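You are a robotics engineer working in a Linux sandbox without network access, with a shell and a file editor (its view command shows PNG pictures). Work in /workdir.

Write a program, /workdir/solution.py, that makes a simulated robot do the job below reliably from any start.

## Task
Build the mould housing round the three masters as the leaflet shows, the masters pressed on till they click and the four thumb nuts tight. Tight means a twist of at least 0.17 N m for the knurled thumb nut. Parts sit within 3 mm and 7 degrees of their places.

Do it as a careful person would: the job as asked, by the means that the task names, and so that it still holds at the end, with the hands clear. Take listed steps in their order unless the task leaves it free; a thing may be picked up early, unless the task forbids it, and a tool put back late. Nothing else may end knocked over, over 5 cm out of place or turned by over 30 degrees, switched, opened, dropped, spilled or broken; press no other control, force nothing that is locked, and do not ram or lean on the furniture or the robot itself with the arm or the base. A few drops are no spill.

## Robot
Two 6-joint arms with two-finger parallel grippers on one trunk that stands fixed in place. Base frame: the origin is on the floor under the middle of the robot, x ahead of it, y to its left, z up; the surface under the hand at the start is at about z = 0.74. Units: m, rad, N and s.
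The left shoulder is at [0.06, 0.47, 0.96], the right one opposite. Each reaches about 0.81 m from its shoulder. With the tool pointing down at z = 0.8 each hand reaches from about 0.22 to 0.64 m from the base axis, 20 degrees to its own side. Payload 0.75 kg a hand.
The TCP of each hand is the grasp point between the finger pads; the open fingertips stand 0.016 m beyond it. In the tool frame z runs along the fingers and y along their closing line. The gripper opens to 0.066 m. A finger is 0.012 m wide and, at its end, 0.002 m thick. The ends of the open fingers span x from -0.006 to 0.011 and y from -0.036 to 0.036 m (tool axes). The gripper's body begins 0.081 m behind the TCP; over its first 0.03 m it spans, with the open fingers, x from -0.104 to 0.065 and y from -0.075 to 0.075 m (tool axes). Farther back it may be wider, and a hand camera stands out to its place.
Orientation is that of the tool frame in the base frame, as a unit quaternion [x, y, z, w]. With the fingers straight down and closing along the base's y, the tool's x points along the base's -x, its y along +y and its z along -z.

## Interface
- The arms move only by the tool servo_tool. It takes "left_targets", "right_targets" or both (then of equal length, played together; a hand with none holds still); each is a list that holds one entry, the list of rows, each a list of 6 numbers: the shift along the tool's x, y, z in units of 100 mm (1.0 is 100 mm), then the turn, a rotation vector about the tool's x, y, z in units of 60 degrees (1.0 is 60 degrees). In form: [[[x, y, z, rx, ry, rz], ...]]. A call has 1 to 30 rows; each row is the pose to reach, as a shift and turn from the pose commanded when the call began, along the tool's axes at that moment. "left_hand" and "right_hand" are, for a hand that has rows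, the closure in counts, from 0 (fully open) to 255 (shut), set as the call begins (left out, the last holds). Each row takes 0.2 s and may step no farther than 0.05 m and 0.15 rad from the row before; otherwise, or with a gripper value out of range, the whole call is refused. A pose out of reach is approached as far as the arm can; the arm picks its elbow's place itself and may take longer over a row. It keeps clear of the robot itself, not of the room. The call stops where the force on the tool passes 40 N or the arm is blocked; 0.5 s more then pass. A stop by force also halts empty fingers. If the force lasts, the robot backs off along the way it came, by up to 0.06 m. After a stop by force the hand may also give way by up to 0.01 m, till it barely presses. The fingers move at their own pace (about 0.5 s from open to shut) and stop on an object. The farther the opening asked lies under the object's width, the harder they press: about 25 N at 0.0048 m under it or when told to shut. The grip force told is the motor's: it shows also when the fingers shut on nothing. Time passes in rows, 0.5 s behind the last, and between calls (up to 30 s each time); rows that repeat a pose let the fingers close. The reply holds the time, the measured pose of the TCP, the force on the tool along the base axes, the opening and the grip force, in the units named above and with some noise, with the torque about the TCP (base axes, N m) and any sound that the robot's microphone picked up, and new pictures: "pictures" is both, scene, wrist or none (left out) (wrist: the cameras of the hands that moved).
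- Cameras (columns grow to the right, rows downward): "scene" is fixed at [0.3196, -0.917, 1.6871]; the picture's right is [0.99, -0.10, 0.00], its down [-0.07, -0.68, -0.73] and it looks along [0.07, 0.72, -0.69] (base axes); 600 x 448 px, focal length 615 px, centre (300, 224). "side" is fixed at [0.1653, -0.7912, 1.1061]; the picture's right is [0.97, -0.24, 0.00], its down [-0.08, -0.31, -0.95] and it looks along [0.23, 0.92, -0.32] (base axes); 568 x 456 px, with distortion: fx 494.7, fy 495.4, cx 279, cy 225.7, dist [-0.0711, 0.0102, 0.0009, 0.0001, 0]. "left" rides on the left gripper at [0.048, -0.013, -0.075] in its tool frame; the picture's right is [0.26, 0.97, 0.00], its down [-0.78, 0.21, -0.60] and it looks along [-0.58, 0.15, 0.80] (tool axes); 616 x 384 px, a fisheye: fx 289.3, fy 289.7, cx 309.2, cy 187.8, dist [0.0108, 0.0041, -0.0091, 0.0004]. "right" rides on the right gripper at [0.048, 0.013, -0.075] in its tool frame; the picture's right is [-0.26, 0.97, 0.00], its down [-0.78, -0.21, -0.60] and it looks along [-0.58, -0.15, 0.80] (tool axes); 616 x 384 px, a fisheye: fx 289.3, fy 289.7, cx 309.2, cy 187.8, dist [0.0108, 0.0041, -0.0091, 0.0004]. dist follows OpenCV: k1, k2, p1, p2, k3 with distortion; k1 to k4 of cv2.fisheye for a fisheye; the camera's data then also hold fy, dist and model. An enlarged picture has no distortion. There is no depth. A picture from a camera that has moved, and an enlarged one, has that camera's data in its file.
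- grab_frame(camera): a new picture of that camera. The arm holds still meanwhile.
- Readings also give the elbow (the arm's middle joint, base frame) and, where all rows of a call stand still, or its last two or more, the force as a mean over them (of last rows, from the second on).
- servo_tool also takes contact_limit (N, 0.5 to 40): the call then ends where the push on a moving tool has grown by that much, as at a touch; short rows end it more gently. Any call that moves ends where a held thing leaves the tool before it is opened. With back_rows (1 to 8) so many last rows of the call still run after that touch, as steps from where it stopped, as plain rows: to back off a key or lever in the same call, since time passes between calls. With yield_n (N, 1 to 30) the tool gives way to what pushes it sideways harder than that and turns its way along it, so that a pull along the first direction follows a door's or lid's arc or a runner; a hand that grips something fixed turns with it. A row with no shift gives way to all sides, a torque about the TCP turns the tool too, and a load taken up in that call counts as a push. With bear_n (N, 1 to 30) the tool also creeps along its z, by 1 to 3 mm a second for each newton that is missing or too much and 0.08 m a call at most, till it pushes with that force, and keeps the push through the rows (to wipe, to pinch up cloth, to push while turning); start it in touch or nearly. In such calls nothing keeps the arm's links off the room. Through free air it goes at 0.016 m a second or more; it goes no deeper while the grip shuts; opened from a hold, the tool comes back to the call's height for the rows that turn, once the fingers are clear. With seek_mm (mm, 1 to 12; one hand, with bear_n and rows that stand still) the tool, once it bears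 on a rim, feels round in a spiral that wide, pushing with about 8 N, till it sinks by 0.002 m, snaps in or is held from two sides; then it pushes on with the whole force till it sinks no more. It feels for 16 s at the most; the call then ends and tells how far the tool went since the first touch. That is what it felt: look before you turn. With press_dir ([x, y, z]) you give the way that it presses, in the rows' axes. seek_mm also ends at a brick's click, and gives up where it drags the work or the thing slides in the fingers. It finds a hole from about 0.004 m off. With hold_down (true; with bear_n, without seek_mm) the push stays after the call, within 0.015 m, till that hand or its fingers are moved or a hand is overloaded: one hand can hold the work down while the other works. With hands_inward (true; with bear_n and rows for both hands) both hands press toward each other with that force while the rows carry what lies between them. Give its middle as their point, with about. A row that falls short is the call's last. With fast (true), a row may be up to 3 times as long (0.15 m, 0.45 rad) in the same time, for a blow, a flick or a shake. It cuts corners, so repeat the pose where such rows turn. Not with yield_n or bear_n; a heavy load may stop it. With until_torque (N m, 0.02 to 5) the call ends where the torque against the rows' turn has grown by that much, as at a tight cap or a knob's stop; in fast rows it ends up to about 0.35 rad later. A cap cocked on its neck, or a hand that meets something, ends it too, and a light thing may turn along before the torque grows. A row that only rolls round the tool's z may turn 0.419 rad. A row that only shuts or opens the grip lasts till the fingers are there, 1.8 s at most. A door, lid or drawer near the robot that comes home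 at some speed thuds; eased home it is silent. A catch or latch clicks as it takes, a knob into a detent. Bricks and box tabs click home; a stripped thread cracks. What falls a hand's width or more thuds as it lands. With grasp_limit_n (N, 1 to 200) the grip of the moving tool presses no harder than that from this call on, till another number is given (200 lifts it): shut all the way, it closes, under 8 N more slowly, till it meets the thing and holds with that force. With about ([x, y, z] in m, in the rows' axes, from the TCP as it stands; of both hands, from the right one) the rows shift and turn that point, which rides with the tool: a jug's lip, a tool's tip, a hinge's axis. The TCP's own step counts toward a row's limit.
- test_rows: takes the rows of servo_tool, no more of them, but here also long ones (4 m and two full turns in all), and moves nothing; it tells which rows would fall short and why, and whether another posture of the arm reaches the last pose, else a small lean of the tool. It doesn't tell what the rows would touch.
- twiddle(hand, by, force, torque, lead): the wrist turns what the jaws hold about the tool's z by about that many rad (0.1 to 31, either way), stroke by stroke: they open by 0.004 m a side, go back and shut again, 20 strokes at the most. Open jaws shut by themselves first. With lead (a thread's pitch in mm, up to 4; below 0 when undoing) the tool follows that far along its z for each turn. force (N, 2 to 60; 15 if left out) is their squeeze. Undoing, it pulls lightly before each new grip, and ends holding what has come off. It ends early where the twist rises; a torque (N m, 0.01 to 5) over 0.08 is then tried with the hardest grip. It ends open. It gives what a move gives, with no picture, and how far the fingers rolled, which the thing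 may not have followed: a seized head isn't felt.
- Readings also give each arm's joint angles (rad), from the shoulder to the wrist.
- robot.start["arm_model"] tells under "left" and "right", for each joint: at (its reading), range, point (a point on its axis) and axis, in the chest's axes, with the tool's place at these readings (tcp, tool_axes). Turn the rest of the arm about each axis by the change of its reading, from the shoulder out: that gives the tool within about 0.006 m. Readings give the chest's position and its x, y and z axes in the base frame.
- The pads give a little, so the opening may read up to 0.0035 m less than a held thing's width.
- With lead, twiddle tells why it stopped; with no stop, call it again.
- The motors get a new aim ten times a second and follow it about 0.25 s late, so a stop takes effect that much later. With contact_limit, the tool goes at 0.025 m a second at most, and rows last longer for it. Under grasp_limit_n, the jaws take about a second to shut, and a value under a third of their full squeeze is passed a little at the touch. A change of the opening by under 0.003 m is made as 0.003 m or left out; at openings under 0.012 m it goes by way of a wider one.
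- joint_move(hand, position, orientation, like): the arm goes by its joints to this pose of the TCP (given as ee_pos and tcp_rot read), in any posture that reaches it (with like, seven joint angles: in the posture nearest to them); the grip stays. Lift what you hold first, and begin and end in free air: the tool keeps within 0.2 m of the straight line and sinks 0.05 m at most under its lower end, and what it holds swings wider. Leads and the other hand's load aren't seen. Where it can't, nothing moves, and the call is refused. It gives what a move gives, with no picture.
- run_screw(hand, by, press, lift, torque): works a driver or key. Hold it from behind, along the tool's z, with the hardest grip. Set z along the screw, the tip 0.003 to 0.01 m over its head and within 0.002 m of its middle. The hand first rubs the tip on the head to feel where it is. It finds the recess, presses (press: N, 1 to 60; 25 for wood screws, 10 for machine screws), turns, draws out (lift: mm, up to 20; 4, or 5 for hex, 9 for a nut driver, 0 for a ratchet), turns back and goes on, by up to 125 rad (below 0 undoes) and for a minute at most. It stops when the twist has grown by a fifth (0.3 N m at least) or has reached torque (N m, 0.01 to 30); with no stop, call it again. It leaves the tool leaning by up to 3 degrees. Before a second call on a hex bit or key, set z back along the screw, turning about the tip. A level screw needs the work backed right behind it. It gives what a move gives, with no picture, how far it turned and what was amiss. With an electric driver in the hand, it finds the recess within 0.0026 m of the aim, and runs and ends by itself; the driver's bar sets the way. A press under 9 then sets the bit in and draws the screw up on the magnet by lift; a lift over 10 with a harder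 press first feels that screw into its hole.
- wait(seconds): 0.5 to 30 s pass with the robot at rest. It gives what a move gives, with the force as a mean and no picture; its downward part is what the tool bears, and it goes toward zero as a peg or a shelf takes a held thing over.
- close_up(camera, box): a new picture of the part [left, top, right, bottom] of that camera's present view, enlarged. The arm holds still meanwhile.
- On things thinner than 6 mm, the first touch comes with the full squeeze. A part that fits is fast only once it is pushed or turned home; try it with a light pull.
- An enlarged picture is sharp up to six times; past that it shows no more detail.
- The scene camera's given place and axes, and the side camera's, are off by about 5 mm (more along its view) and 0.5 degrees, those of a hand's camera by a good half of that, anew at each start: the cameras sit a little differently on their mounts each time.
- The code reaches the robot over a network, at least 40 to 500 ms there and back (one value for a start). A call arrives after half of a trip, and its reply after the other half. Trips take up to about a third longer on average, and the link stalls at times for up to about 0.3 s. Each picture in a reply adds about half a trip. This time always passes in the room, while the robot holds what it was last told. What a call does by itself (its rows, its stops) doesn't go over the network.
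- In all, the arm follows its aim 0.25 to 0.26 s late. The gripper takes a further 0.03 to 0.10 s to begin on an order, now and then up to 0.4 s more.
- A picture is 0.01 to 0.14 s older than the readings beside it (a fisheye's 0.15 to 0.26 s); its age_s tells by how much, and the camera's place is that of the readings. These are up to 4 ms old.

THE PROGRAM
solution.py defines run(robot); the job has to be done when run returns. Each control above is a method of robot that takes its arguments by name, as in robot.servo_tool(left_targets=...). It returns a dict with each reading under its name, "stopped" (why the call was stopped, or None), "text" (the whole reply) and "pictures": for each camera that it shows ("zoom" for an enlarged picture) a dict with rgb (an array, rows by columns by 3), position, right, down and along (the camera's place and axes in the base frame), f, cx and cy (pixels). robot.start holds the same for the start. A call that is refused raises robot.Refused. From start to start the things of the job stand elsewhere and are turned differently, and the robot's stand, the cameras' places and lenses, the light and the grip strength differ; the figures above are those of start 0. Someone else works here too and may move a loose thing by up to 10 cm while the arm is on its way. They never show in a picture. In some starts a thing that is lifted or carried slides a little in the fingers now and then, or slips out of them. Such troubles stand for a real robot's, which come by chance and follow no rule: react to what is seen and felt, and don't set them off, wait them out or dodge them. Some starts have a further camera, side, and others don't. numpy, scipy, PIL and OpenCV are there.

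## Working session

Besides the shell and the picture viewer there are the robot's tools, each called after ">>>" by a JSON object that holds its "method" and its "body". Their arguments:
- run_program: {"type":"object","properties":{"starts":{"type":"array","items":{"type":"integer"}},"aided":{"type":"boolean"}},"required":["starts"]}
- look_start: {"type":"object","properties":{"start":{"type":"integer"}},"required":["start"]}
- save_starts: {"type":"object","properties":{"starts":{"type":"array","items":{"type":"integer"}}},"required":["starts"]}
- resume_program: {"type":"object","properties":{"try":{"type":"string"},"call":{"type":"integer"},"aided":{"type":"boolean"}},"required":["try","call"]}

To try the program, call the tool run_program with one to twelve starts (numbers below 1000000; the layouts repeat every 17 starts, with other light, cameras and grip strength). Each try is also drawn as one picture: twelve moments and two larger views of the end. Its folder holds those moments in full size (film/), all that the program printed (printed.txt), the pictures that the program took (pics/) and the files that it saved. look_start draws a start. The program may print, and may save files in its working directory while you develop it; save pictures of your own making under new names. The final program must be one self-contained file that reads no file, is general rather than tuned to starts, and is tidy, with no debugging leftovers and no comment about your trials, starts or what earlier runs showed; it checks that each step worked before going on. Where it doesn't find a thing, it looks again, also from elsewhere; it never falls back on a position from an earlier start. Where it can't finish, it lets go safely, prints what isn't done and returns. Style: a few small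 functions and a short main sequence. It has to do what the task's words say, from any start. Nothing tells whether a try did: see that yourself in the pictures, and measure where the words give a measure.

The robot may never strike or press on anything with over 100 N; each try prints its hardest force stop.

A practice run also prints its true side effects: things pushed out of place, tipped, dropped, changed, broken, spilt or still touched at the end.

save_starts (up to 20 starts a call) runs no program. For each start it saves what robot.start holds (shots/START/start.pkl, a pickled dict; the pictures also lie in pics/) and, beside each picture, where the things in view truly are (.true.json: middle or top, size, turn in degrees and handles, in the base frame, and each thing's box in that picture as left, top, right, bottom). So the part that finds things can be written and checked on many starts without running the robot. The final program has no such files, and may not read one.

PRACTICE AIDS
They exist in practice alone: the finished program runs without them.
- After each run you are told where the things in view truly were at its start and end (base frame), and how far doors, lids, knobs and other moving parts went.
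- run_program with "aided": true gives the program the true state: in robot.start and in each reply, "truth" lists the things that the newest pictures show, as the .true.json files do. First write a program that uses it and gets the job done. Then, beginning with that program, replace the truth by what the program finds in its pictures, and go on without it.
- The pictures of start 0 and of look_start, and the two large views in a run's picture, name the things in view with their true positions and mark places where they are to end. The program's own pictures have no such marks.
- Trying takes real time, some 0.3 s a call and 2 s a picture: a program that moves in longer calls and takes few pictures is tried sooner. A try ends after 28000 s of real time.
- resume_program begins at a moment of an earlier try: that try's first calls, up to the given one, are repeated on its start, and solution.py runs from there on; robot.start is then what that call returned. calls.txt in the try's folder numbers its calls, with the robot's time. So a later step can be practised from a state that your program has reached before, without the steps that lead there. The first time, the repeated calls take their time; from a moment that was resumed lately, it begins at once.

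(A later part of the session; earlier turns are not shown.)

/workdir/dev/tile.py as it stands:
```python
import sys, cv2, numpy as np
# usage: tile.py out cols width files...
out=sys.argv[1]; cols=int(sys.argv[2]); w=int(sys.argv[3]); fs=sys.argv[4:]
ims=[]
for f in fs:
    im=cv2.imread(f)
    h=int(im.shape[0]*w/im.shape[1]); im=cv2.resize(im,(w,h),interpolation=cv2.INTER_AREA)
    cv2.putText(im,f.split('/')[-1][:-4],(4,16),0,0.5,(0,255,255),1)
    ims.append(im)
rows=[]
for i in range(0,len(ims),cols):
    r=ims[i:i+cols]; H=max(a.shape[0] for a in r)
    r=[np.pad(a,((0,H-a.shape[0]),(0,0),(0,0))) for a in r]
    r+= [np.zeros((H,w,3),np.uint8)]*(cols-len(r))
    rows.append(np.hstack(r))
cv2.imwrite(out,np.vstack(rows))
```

```bash
cd /workdir && cat runs/015_start5/printed.txt | head -90 | cut -c1-170; python3 dev/tile.py out/t.jpg 6 300 runs/015_start5/s0*.jpg
```

```text
1 post  fit [-160.57  379.18  -10.86  -70.92   69.36   69.48] sup 0.64 250 change [  0.86  -1.59   0.79 179.89   0.28   1.58]
   truth [-159.  380.  -11. -179.   90.]
== post cost 3.8 left 4 5 40 cpu 0.1 t 480.1
2 post  fit [-160.18  379.34  -11.6   -69.98   69.     70.18] sup 0.57 374 change [ 0.74 -0.39  0.16  0.07 -0.95  0.4 ]
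   truth [-159.  380.  -11. -179.   90.]
3 post held fit [-159.52  377.6    23.53   69.56  -68.99   70.25] sup 0.67 232 change [ 0.05  0.12  0.75 -0.41 -0.    0.6 ]
   truth [-159.  379.   24. -179.   90.]
   seat hold [-0.11  0.38  0.46  0.7  -0.1  -0.2 ]
4 post held fit [-49.93  75.88  97.39   0.14  -0.52  89.61] sup 0.70 235 change [-0.09  0.01 -0.42 -0.16 -0.2   0.01]
   truth [-50.  76.  98. 179. 180.]
    gate h 61.1 stray 1.85 load 1.4 
    end h -0.8 stray 1.27 load 2.5 
5 post  fit [-44.5   74.42  19.81  -0.24  -0.6   90.21] sup 0.71 249 change [ 0.22  0.16 -0.4  -0.49 -0.76  0.03]
   truth [-44.  75.  21. 180. 180.]
6 post  fit [-44.71  74.79  21.    -0.    -0.01  90.04] sup 0.68 239 change [ 0.37  0.21 -0.   -0.01 -0.   -0.17]
   truth [-44.  75.  21. 180. 180.]
wall slot [45.5  -0.43 22.    0.    0.    0.15] 0.15076387984528739
== long wall cost 3.8 right 1 30 30 cpu 0.1 t 474.0
7 long wall  fit [  78.58 -225.44    9.83   -0.58   -0.07    0.16] sup 0.68 290 change [-1.42 -0.44 -1.17 -0.58 -0.07  0.16]
   truth [  80. -225.   10.  -90.    0.]
8 long wall held fit [  78.4  -227.     44.7     1.41   -2.93 -179.59] sup 0.68 125 change [ 0.01  0.   -0.8   1.12  0.56  0.26]
   truth [  80. -227.   46.  -90.    1.]
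   seat hold [ 0.28 -0.09  0.64 -0.35 -1.12 -0.5 ]
9 long wall held fit [  42.35    2.09   85.41    0.01    2.36 -179.64] sup 0.56 126 change [ 0.21 -0.   -1.17 -1.97 -0.24 -0.18]
   truth [ 43.   2.  87. -90.   1.]
    gate h 47.8 stray 0.50 load -1.3 
    end h -0.7 stray 2.04 load 1.4 
10 long wall  fit [ 43.89  -0.59  20.37   9.22  -0.18 179.64] sup 0.61 263 change [ 2.54  1.4  -0.92  0.51 -6.28 -0.01]
   truth [ 47.   0.  22. -90.   0.]
wall slot [-44.87  -0.47  22.     0.     0.    -0.12] 0.15052618817815488
== long wall cost 1.6 right 1 19 15 cpu 0.0 t 618.8
11 long wall  fit [  23.87 -226.18   10.88   -0.61   -0.11    0.2 ] sup 0.73 178 change [-1.13 -1.18 -0.12 -0.61 -0.11  0.2 ]
   truth [  25. -225.   10.  -90.    0.]
12 long wall held fit [  23.67 -226.64   45.72    0.62   -1.14 -179.63] sup 0.68 109 change [ 0.04 -0.33 -0.9   0.08  0.18  0.18]
   truth [  25. -225.   46.  -90.    0.]
   seat hold [ 0.88 -0.1  -1.58 -0.13 -0.19 -0.22]
13 long wall held fit [ -47.68   -0.22   83.48    0.04   -1.6  -179.93] sup 0.57 109 change [ 0.19 -0.38 -0.32  0.65  0.04 -0.  ]
   truth [-47.   0.  82. -90.   0.]
    gate h 48.2 stray 0.43 load -1.4 
    end h 1.2 stray 1.19 load 2.7 
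14 long wall  fit [-46.57  -0.37  22.68   7.55   0.26 179.6 ] sup 0.64 222 change [ 0.75 -0.02 -0.48  0.82 -5.32 -0.48]
   truth [-45.   0.  22. -90.   0.]
wall slot [ 0.3  74.87 22.    0.    0.   90.1 ] 0.09004092345942928
== short wall cost 5.4 right 0 2 15 cpu 0.8 t 695.4
15 short wall  fit [ -31.09 -225.36   10.42   -0.15    0.2     0.1 ] sup 0.67 195 change [-1.09 -0.36 -0.58 -0.15  0.2   0.1 ]
   truth [ -30. -225.   10.  -90.    0.]
16 short wall held fit [ -32.77 -226.23   43.66    0.21    0.17    0.13] sup 0.60 102 change [ 0.23  0.21 -1.14  0.49 -0.09 -0.15]
   truth [ -32. -226.   45.  -90.    0.]
   pass hold [-0.02 -0.15  1.16  0.12 -0.56  0.12]
17 short wall held fit [-131.57  -37.91  164.07   -0.19  142.64 -108.98] sup 0.67 102 change [ 0.05  0.46 -0.84 -0.34  0.04  0.18]
   truth [-130.  -39.  164.  -91.  105.]
18 short wall  fit [-131.09  -38.57  163.82   -0.64  141.53 -110.43] sup 0.60 179 change [-0.48  0.07  0.71  1.16 -0.17 -0.24]
   truth [-131.  -39.  163.  -90.  105.]
19 short wall held fit [-132.14  -38.63  162.56  -75.78    0.02   -0.54] sup 0.63 73 change [-0.02  1.2  -0.36  0.14  0.19 -0.01]
   truth [-132.  -39.  161.  -91.  105.]
   seat
20 short wall held fit [-3.45 74.48 83.41  0.16  0.26 90.04] sup 0.56 73 change [ 0.    0.14  0.17 -0.05 -0.01  0.04]
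   truth [ -4.  74.  82.   0. 179.]
    gate h 45.9 stray 0.93 load 0.4 
    end h 1.2 stray 1.88 load 2.9 
21 short wall  fit [ 1.71 73.95 22.4   0.44  0.3  90.02] sup 0.55 150 change [-0.21  0.26 -0.84  0.5  -0.31 -0.01]
   truth [  2.  74.  22.   0. 180.]
wall slot [  0.34 -75.77  22.     0.     0.    89.96] 0.0907392767548419
== short wall cost 1.1 right 1 10 15 cpu 0.1 t 756.7
22 short wall  fit [ -86.27 -225.     10.61    0.43   -0.2     0.  ] sup 0.69 167 change [-1.27  0.   -0.39  0.43 -0.2   0.  ]
   truth [ -85. -225.   10.  -90.    0.]
23 short wall held fit [ -85.48 -227.32   44.15    1.17   -1.   -179.66] sup 0.68 86 change [ 0.04 -0.27 -0.68  0.74  0.4   0.2 ]
   truth [ -84. -227.   45.  -90.    1.]
   seat hold [-0.09 -0.19  1.15 -0.34 -0.79 -0.3 ]
24 short wall held fit [  1.94 -78.14  87.48   0.18   0.37  89.64] sup 0.53 87 change [ 0.21 -0.17 -1.14  0.5  -0.25  0.1 ]
   truth [  2. -78.  88. 179.   1.]
    gate h 43.1 stray 0.40 load 1.1 
    end h -0.6 stray 0.65 load 2.0 
25 short wall  fit [ -0.1  -76.22  22.62   0.04   0.05  89.89] sup 0.55 143 change [-0.83  0.59  1.26  0.68  0.01 -0.26]
   truth [  0. -76.  22. 180.   0.]
```

```bash
cd /workdir; wc -l src/*.py exp/*.py; cat mk.sh
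```

```text
  109 src/a_math.py
  132 src/ba_shapes.py
  134 src/bb_kit.py
  207 src/c_vision.py
  169 src/d_arm.py
   93 src/e_calib.py
   78 src/f_scene.py
  117 src/g_bench.py
  164 src/h_plan.py
  212 src/j_hands.py
   45 exp/arm0.py
   32 exp/collect.py
   17 exp/dyn.py
   12 exp/e1.py
   29 exp/e2.py
   27 exp/e3.py
   22 exp/e4.py
    9 exp/e5.py
   10 exp/e6.py
   37 exp/h0.py
   45 exp/h1.py
   23 exp/lib.py
   59 exp/parts.py
 1782 total
#!/bin/bash
cd /workdir; cat src/[a-p]*.py exp/lib.py "$@" > solution.py; python3 -m py_compile solution.py && echo built
```

```bash
cd /workdir; cat src/a_math.py src/ba_shapes.py src/bb_kit.py
```

```text
import functools
import itertools

import cv2
import numpy as np
from scipy.spatial import ConvexHull
from scipy.spatial.transform import Rotation

MM = 0.001
DEG = np.pi / 180
UP = np.array([0.0, 0.0, 1.0])


class Trouble(Exception):
    """A step did not work out."""


# ---------------------------------------------------------------- rigid motions

def unit(v):
    v = np.asarray(v, float)
    return v / np.maximum(np.linalg.norm(v, axis=-1, keepdims=True), 1e-12)


def pose(p=(0, 0, 0), R=np.eye(3)):
    """The 4 x 4 matrix of a place and a rotation; stacks of either give a stack."""
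    p = np.asarray(p, float)
    T = np.zeros(np.broadcast_shapes(p.shape[:-1], R.shape[:-2]) + (4, 4))
    T[..., :3, :3], T[..., :3, 3], T[..., 3, 3] = R, p, 1
    return T


def shift(x=0.0, y=0.0, z=0.0):
    return pose(np.stack(np.broadcast_arrays(x, y, z), -1))


def turn(vector):
    vector = np.asarray(vector, float)
    return pose(R=Rotation.from_rotvec(vector.reshape(-1, 3)).as_matrix().reshape(vector.shape + (3,)))


def rot_x(a):
    return turn(np.multiply.outer(a, (1, 0, 0)))


def rot_y(a):
    return turn(np.multiply.outer(a, (0, 1, 0)))


def rot_z(a):
    return turn(np.multiply.outer(a, (0, 0, 1)))


def inv(T):
    R = np.swapaxes(T[..., :3, :3], -1, -2)
    return pose(-(R @ T[..., :3, 3:])[..., 0], R)


def apply(T, points):
    points = np.asarray(points, float)
    if points.ndim == 1:
        return T[..., :3, :3] @ points + T[..., :3, 3]
    return points @ np.swapaxes(T[..., :3, :3], -1, -2) + T[..., None, :3, 3]


def about(point, T):
    """The motion T, made about a point instead of the origin."""
    return pose(point) @ T @ pose(-np.asarray(point))


def to_vector(T):
    """Shift and rotation vector of a pose."""
    turns = Rotation.from_matrix(T[..., :3, :3].reshape(-1, 3, 3)).as_rotvec()
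    return np.concatenate([T[..., :3, 3], turns.reshape(T.shape[:-2] + (3,))], -1)


def from_vector(v):
    return pose(v[..., :3], turn(v[..., 3:])[..., :3, :3])


def between(A, B, shares):
    """Poses at these shares of the straight way from A to B."""
    return A @ from_vector(np.multiply.outer(shares, to_vector(inv(A) @ B)))


def gap(A, B):
    """Distance and angle between two poses."""
    v = to_vector(inv(A) @ B)
    return np.linalg.norm(v[..., :3], axis=-1), np.linalg.norm(v[..., 3:], axis=-1)


def swing(a, b):
    """The shortest turn that takes direction a to direction b."""
    return turn(unit(np.cross(a, b)) * np.arctan2(np.linalg.norm(np.cross(a, b)), np.dot(a, b)))


def wrap(a, period=2 * np.pi):
    return (a + period / 2) % period - period / 2


def doubt(shift_mm, turn_deg):
    """Covariance of a pose from its standard deviations, one for all axes or one for each."""
    return np.diag(np.r_[np.ones(3) * shift_mm * MM, np.ones(3) * turn_deg * DEG] ** 2)


def seen_from(T, spread):
    """A covariance given along the base's axes, along those of a pose."""
    turned = np.kron(np.eye(2), T[:3, :3].T)
    return turned @ spread @ turned.T


# ---------------------------------------------------------------- shapes

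class Solid:
    """A convex body, kept as its bounding planes."""

    def __init__(self, points):
        hull = ConvexHull(points)
        self.planes = np.unique(hull.equations.round(6), axis=0)
        self.corners, self.facets = hull.points[hull.vertices], hull.points[hull.simplices]
        self.middle = self.corners.mean(0)
        self.radius = np.linalg.norm(self.corners - self.middle, axis=1).max()

    def distance(self, points):
        return (points @ self.planes[:, :3].T + self.planes[:, 3]).max(-1)

    def skin(self, step):
        """Points all over the surface, no more than about a step apart."""
        points = []
        for a, b, c in self.facets:
            n = int(max(np.linalg.norm([a - b, b - c, c - a], axis=1)) / step) + 1
            u, v = np.nonzero(np.add.outer(np.arange(n + 1), np.arange(n + 1)) <= n)
            points.append(a + np.outer(u, b - a) / n + np.outer(v, c - a) / n)
        points = np.concatenate([self.corners] + points)
        return points[np.unique(np.floor(points / step), axis=0, return_index=True)[1]]

    def hides(self, eye, points, grow):
        """Which of the points cannot be seen from the eye because of this body."""
        sight = points - eye
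        to_middle = self.middle - eye
        along = np.clip(sight @ to_middle / (sight * sight).sum(1), 0, 1)
        near = np.linalg.norm(along[:, None] * sight - to_middle, axis=1) < self.radius + 2 * abs(grow)
        rate = sight[near] @ self.planes[:, :3].T
        rate[np.abs(rate) < 1e-12] = 1e-12
        meet = (grow - self.planes[:, :3] @ eye - self.planes[:, 3]) / rate
        enter = np.where(rate < 0, meet, 0).max(1)
        near[near] = enter < np.minimum(np.where(rate > 0, meet, 1).min(1), 1)
        return near


EDGE = np.dtype([("at", float, 3), ("along", float, 3), ("face", float, 3), ("other", float, 3),
                 ("kind", int), ("tone", int)])
SMOOTH, CREASE, MARK = range(3)
TONES = ("any", "white", "red", "orange", "purple", "brass", "blue", "black")


def edge_points(starts, ends, faces, others, kind, tone, step):
    """Points strung along straight edges, each with the normals of the two faces that meet there."""
    length = np.linalg.norm(ends - starts, axis=1)
    count = np.where(length > 1e-6, np.maximum(np.round(length / step), 1), 0).astype(int)
    which = np.repeat(np.arange(len(count)), count)
    share = (np.arange(len(which)) - np.repeat(np.cumsum(count) - count, count) + 0.5) / count[which]
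    edges = np.zeros(len(which), EDGE)
    edges["at"] = starts[which] + share[:, None] * (ends - starts)[which]
    edges["along"] = unit(ends - starts)[which]
    edges["face"], edges["other"] = faces[which], others[which]
    if kind is None:
        kind = np.where((edges["face"] * edges["other"]).sum(1) < 0.93, CREASE, SMOOTH)
    edges["kind"], edges["tone"] = kind, TONES.index(tone)
    return edges


def loft(rings, tone="any", step=1.5 * MM, foot=True):
    """Edges of the closed surface through a stack of anticlockwise rings, the lowest first."""
    rings = np.asarray(rings, float)
    ahead = np.roll(rings, -1, 1)
    sides = unit(np.cross(ahead[1:] - rings[:-1], rings[1:] - ahead[:-1]))
    cap = np.broadcast_to([0, 0, 1.0], (1,) + rings.shape[1:])
    faces = np.concatenate([-cap, sides, cap])
    first = 0 if foot else 1
    around = [a[first:].reshape(-1, 3) for a in (rings, ahead, faces[1:], faces[:-1])]
    upward = [a.reshape(-1, 3) for a in (rings[:-1], rings[1:], sides, np.roll(sides, 1, 1))]
    return np.concatenate([edge_points(*lines, None, tone, step) for lines in (around, upward)])


def mark(ring, facing=1, tone="any", step=1.5 * MM):
    """Edges of a patch or an opening in a level face that looks up (1) or down (-1)."""
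    ahead = np.roll(ring, -1, 0)
    normal = np.broadcast_to([0, 0, float(facing)], ring.shape)
    return edge_points(ring, ahead, normal, unit(np.cross(ahead - ring, [0, 0, 1.0])), MARK, tone, step)


def ring(outline, z, at=(0, 0)):
    """A level ring in metres from an outline, a height and a middle in millimetres."""
    outline = np.asarray(outline, float) + at
    return np.c_[outline, np.full(len(outline), z)] * MM


def circle(radius, sides=36):
    angle = np.arange(sides) * 2 * np.pi / sides
    return radius * np.c_[np.cos(angle), np.sin(angle)]


def oblong(x, y, corner=0.0):
    """Outline of a rectangle with these half sizes and this corner radius."""
    signs = np.array([[1, 1], [-1, 1], [-1, -1], [1, -1]])
    if not corner:
        return signs * [x, y]
    arcs = [np.roll(circle(corner, 20), -5 * k, 0)[:6] for k in range(4)]
    return np.concatenate([sign * [x - corner, y - corner] + arc for sign, arc in zip(signs, arcs)])


def prism(outline, low, high, at=(0, 0)):
    return np.array([ring(outline, low, at), ring(outline, high, at)])


def lathe(profile, sides=36, at=(0, 0)):
    return np.array([ring(circle(radius, sides), z, at) for radius, z in profile])


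class Shape:
    """Edges to be matched in pictures, and convex bodies for what hides or hits what."""

    def __init__(self, edges, bodies):
        self.edges = np.concatenate(edges) if edges else np.zeros(0, EDGE)
        self.solids = [Solid(np.reshape(points, (-1, 3))) for points in bodies]
        self.corners = np.concatenate([solid.corners for solid in self.solids])

    def distance(self, points):
        return np.min([solid.distance(points) for solid in self.solids], 0)

    @functools.cache
    def skin(self, step):
        points = np.concatenate([solid.skin(step) for solid in self.solids])
        return points[self.distance(points) > -0.5 * MM]

    def hides(self, eye, points, grow):
        hidden = np.zeros(len(points), bool)
        for solid in self.solids:
            hidden |= solid.hides(eye, points, grow)
        return hidden


# ---------------------------------------------------------------- the kit, in millimetres

STUDS = np.array([[-45, 75], [-45, -75], [45, 75], [45, -75]])
STUD_TOP, POCKET_DEPTH, BOARD_DEPTH, TABLE_DEPTH = 57.3, 3, 12, 23
PEG_PITCH, PEG_TOP = 40, 6.2
FINGERTIP, PINCH = np.array([3.75, 0, 15.5]) * MM, np.array([3.75, 0, 14.5]) * MM


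def plate_shape():
    edges = [mark(ring(oblong(67.5, 97.5, 5), 0), 1, "white", 3 * MM),
             mark(ring(oblong(3.25, 54.75), 0, (-62.5, 0)), 1, "red", 3 * MM)]
    bodies = [prism(oblong(67.5, 97.5), -BOARD_DEPTH, 0)]
    for at in STUDS:
        edges.append(mark(ring(oblong(12.88, 12.88), 0, at), 1, "any", 3 * MM))
        stud = [(2.5, 0), (2.5, STUD_TOP - 1.5), (1.3, STUD_TOP)]
        edges.append(loft(lathe(stud, 20, at), step=3 * MM, foot=False))
        bodies.append(lathe(stud[:2], 8, at))
    for y in (-PEG_PITCH, 0, PEG_PITCH):
        peg = [(3, 0), (3, PEG_TOP - 1), (2, PEG_TOP)]
        edges.append(loft(lathe(peg, 20, (0, y))))
        bodies.append(lathe(peg[:2], 8, (0, y)))
    return Shape(edges, bodies)


def master_shape(tone, *pieces):
    """A master from pieces, each a profile and its number of sides, with the hole in its foot."""
    hole = mark(ring(circle(3.5, 24), pieces[0][0][0][1]), -1)
    return Shape([loft(lathe(profile, sides), tone) for profile, sides in pieces] + [hole],
                 [lathe(profile, min(sides, 18)) for profile, sides in pieces])


def post_shape():
    side = np.r_[[[11.88, -2.9], [5.95, -2.9], [5.95, 2.9], [11.88, 2.9]], oblong(11.88, 11.88, 1.3)[:6]]
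    outline = np.concatenate([side @ np.linalg.matrix_power([[0, 1], [-1, 0]], k) for k in range(4)])
    bores = [mark(ring(circle(3.5, 24), 23.9 * end), end) for end in (1, -1)]
    corners = [prism(oblong(4.49, 4.49), -23.9, 23.9, at) for at in oblong(7.39, 7.39)]
    return Shape([loft(prism(outline, -23.9, 23.9))] + bores, [prism(oblong(5.95, 5.95), -23.9, 23.9)] + corners)


def wall_shape(half_length):
    slab = prism(oblong(2, half_length), -22, 22)
    return Shape([loft(slab, "blue")], [slab])


def frame_shape():
    edges = [loft(prism(oblong(57, 87, 4), -3, 3), "any", 3 * MM)]
    for face in (1, -1):
        edges.append(mark(ring(oblong(33.2, 63.2, 2.5), 3 * face), face, "any", 3 * MM))
        edges += [mark(ring(circle(3.9, 24), 3 * face, at), face) for at in STUDS]
    bars = [prism(oblong(12, 87), -3, 3, (x, 0)) for x in (45, -45)]
    return Shape(edges, bars + [prism(oblong(57, 12), -3, 3, (0, y)) for y in (75, -75)])


def nut_shape():
    disc, collar = lathe([(12.3, -2.5), (12.3, 6.5)]), lathe([(6, -6.5), (6, -2.5)])
    bores = [mark(ring(circle(2.73, 24), 6.5 * end), end) for end in (1, -1)]
    return Shape([loft(disc, "brass"), loft(collar, "brass")] + bores, [disc[:, ::2], collar[:, ::3]])


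def finger_rings(half_opening, side):
    """Cross-sections of a finger in the tool's axes, from its root to its tip."""
    sections = [(-76, -22, 22, 5, 29), (-58, -30, 30, 6, 29), (-25, -15.6, 17, 3.55, 18), (15.5, -1.2, 8.7, -0.35, 1.5)]
    rings = []
    for z, left, right, inner, outer in sections:
        outline = np.array([[right, outer], [left, outer], [left, inner], [right, inner]]) + (0, half_opening)
        rings.append(ring((outline * (1, side))[::side], z))
    return np.array(rings)


def block(x, y, z):
    return np.array(list(itertools.product(x, y, z))) * MM


@functools.cache
def finger_shape(half_opening):
    fingers = [finger_rings(half_opening, side) for side in (1, -1)]
    return Shape([loft(rings[2:], "black", foot=False) for rings in fingers],
                 [rings[k:k + 2] for rings in fingers for k in (2, 1, 0)])


def palm_shape():
    """The fingers' rail, both camera housings and the wrist."""
    rail = np.r_[block((-23, 23), (-77, 77), (-73, -112)), block((-40, 30), (-30, 30), (-85, -112))]
    cube = np.r_[block((20, 66), (-26, 26), (-86,)), block((52,), (-26, 26), (-98, -73))]
    box = np.r_[block((-122, -40), (-23, 23), (-110, -141)), block((-106,), (-23, 23), (-93,))]
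    return Shape([], [rail, cube, box, block((-40, 40), (-40, 40), (-110, -240))])


PLATE, PALM = plate_shape(), palm_shape()


def grasps(width, points, angles, spin=0):
    """Tool poses that pinch a part at these points across its y (turned by spin), leaned by these angles."""
    return [(pose(np.array(point) * MM) @ rot_z(spin * DEG) @ rot_y(np.pi + side * angle * DEG) @ pose(-PINCH), width * MM, angle)
            for point in points for angle in angles for side in ((1, -1) if angle else (1,))]


class Kind:
    """A kind of part: its shape about its middle, the turns that leave it the same, how it lies and how it is held."""

    def __init__(self, name, shape, tone, spins, flips, rests, holds, topple=0):
        self.name, self.shape, self.tone, self.round = name, shape, tone, spins == 24
        self.spins, self.flips, self.stances, self.topple = spins, flips, rests, topple
        self.likes = (rot_z(np.arange(spins) * 2 * np.pi / spins) @ rot_y(np.arange(flips) * np.pi)[:, None]).reshape(-1, 4, 4)
        self.rests = [self.grounded(rot_y(tilt * DEG) @ rot_z(spin * DEG)) for tilt, spin in rests]
        self.grasps, self.widths, self.angles = map(np.array, zip(*holds))
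        self.half = np.abs(shape.corners).max(0)

    def grounded(self, T):
        return shift(z=-apply(T, self.shape.corners)[:, 2].min()) @ T


def wall_kind(name, half_length, places):
    holds = grasps(4, [(0, y, 12) for y in places], (0, 15, 30, 40, 50), 90)
    return Kind(name, wall_shape(half_length), "blue", 2, 2, [(0, 0), (90, 0)], holds)


ANGLES = (0, 15, 30, 45, 60, 75, 100)
EGG_PROFILE = [(12.2, -17), (12.2, -7), (12.94, -5), (12.94, -1), (12.5, 3), (11.1, 7), (9.84, 10), (7.8, 13),
               (5.6, 15), (3.55, 16.3), (1, 17)]
EGG = Kind("egg", master_shape("orange", (EGG_PROFILE, 36)), "orange", 24, 1, [(0, 0), (105, 0)],
           grasps(25, [(0, 0, -9)], ANGLES), 24)
CONE = Kind("cone", master_shape("red", ([(12, -18), (12, -7.7), (3.3, 17), (2.6, 18)], 36)), "red", 24, 1,
            [(0, 0), (109, 0)], grasps(24, [(0, 0, -11.5)], ANGLES), 26)
CRYSTAL = Kind("crystal", master_shape("purple", ([(11.1, -18), (11.1, -10.1)], 36), ([(13, -10.1), (13, 6.9), (0.3, 18)], 6)),
               "purple", 6, 1, [(0, 0), (90, 90)],
               grasps(22.5, [(0, 0, -5)], ANGLES[:4]) + grasps(26, [(0, 0, -3)], ANGLES[3:], 90), 20)
POST = Kind("post", post_shape(), "any", 4, 2, [(0, 0), (90, 0)], grasps(24, [(0, 0, 9)], (0, 15, 30, 40, 50, 90)), 10)
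LONG_WALL, SHORT_WALL = wall_kind("long wall", 68, (-45, -22, 0, 22, 45)), wall_kind("short wall", 38, (-18, 0, 18))
FRAME = Kind("frame", frame_shape(), "any", 2, 2, [(0, 0)],
             grasps(24, [(0, 75, -0.5)], (0, 15, 30)) + grasps(24, [(45, y, -0.5) for y in (-20, 0, 20)], (0, 15, 30), 90))
NUT = Kind("nut", nut_shape(), "brass", 24, 1, [(0, 0), (90, 0)], grasps(24.6, [(0, 0, 1)], (0, 15, 30, 40, 50, 60, 90)), 24)
```

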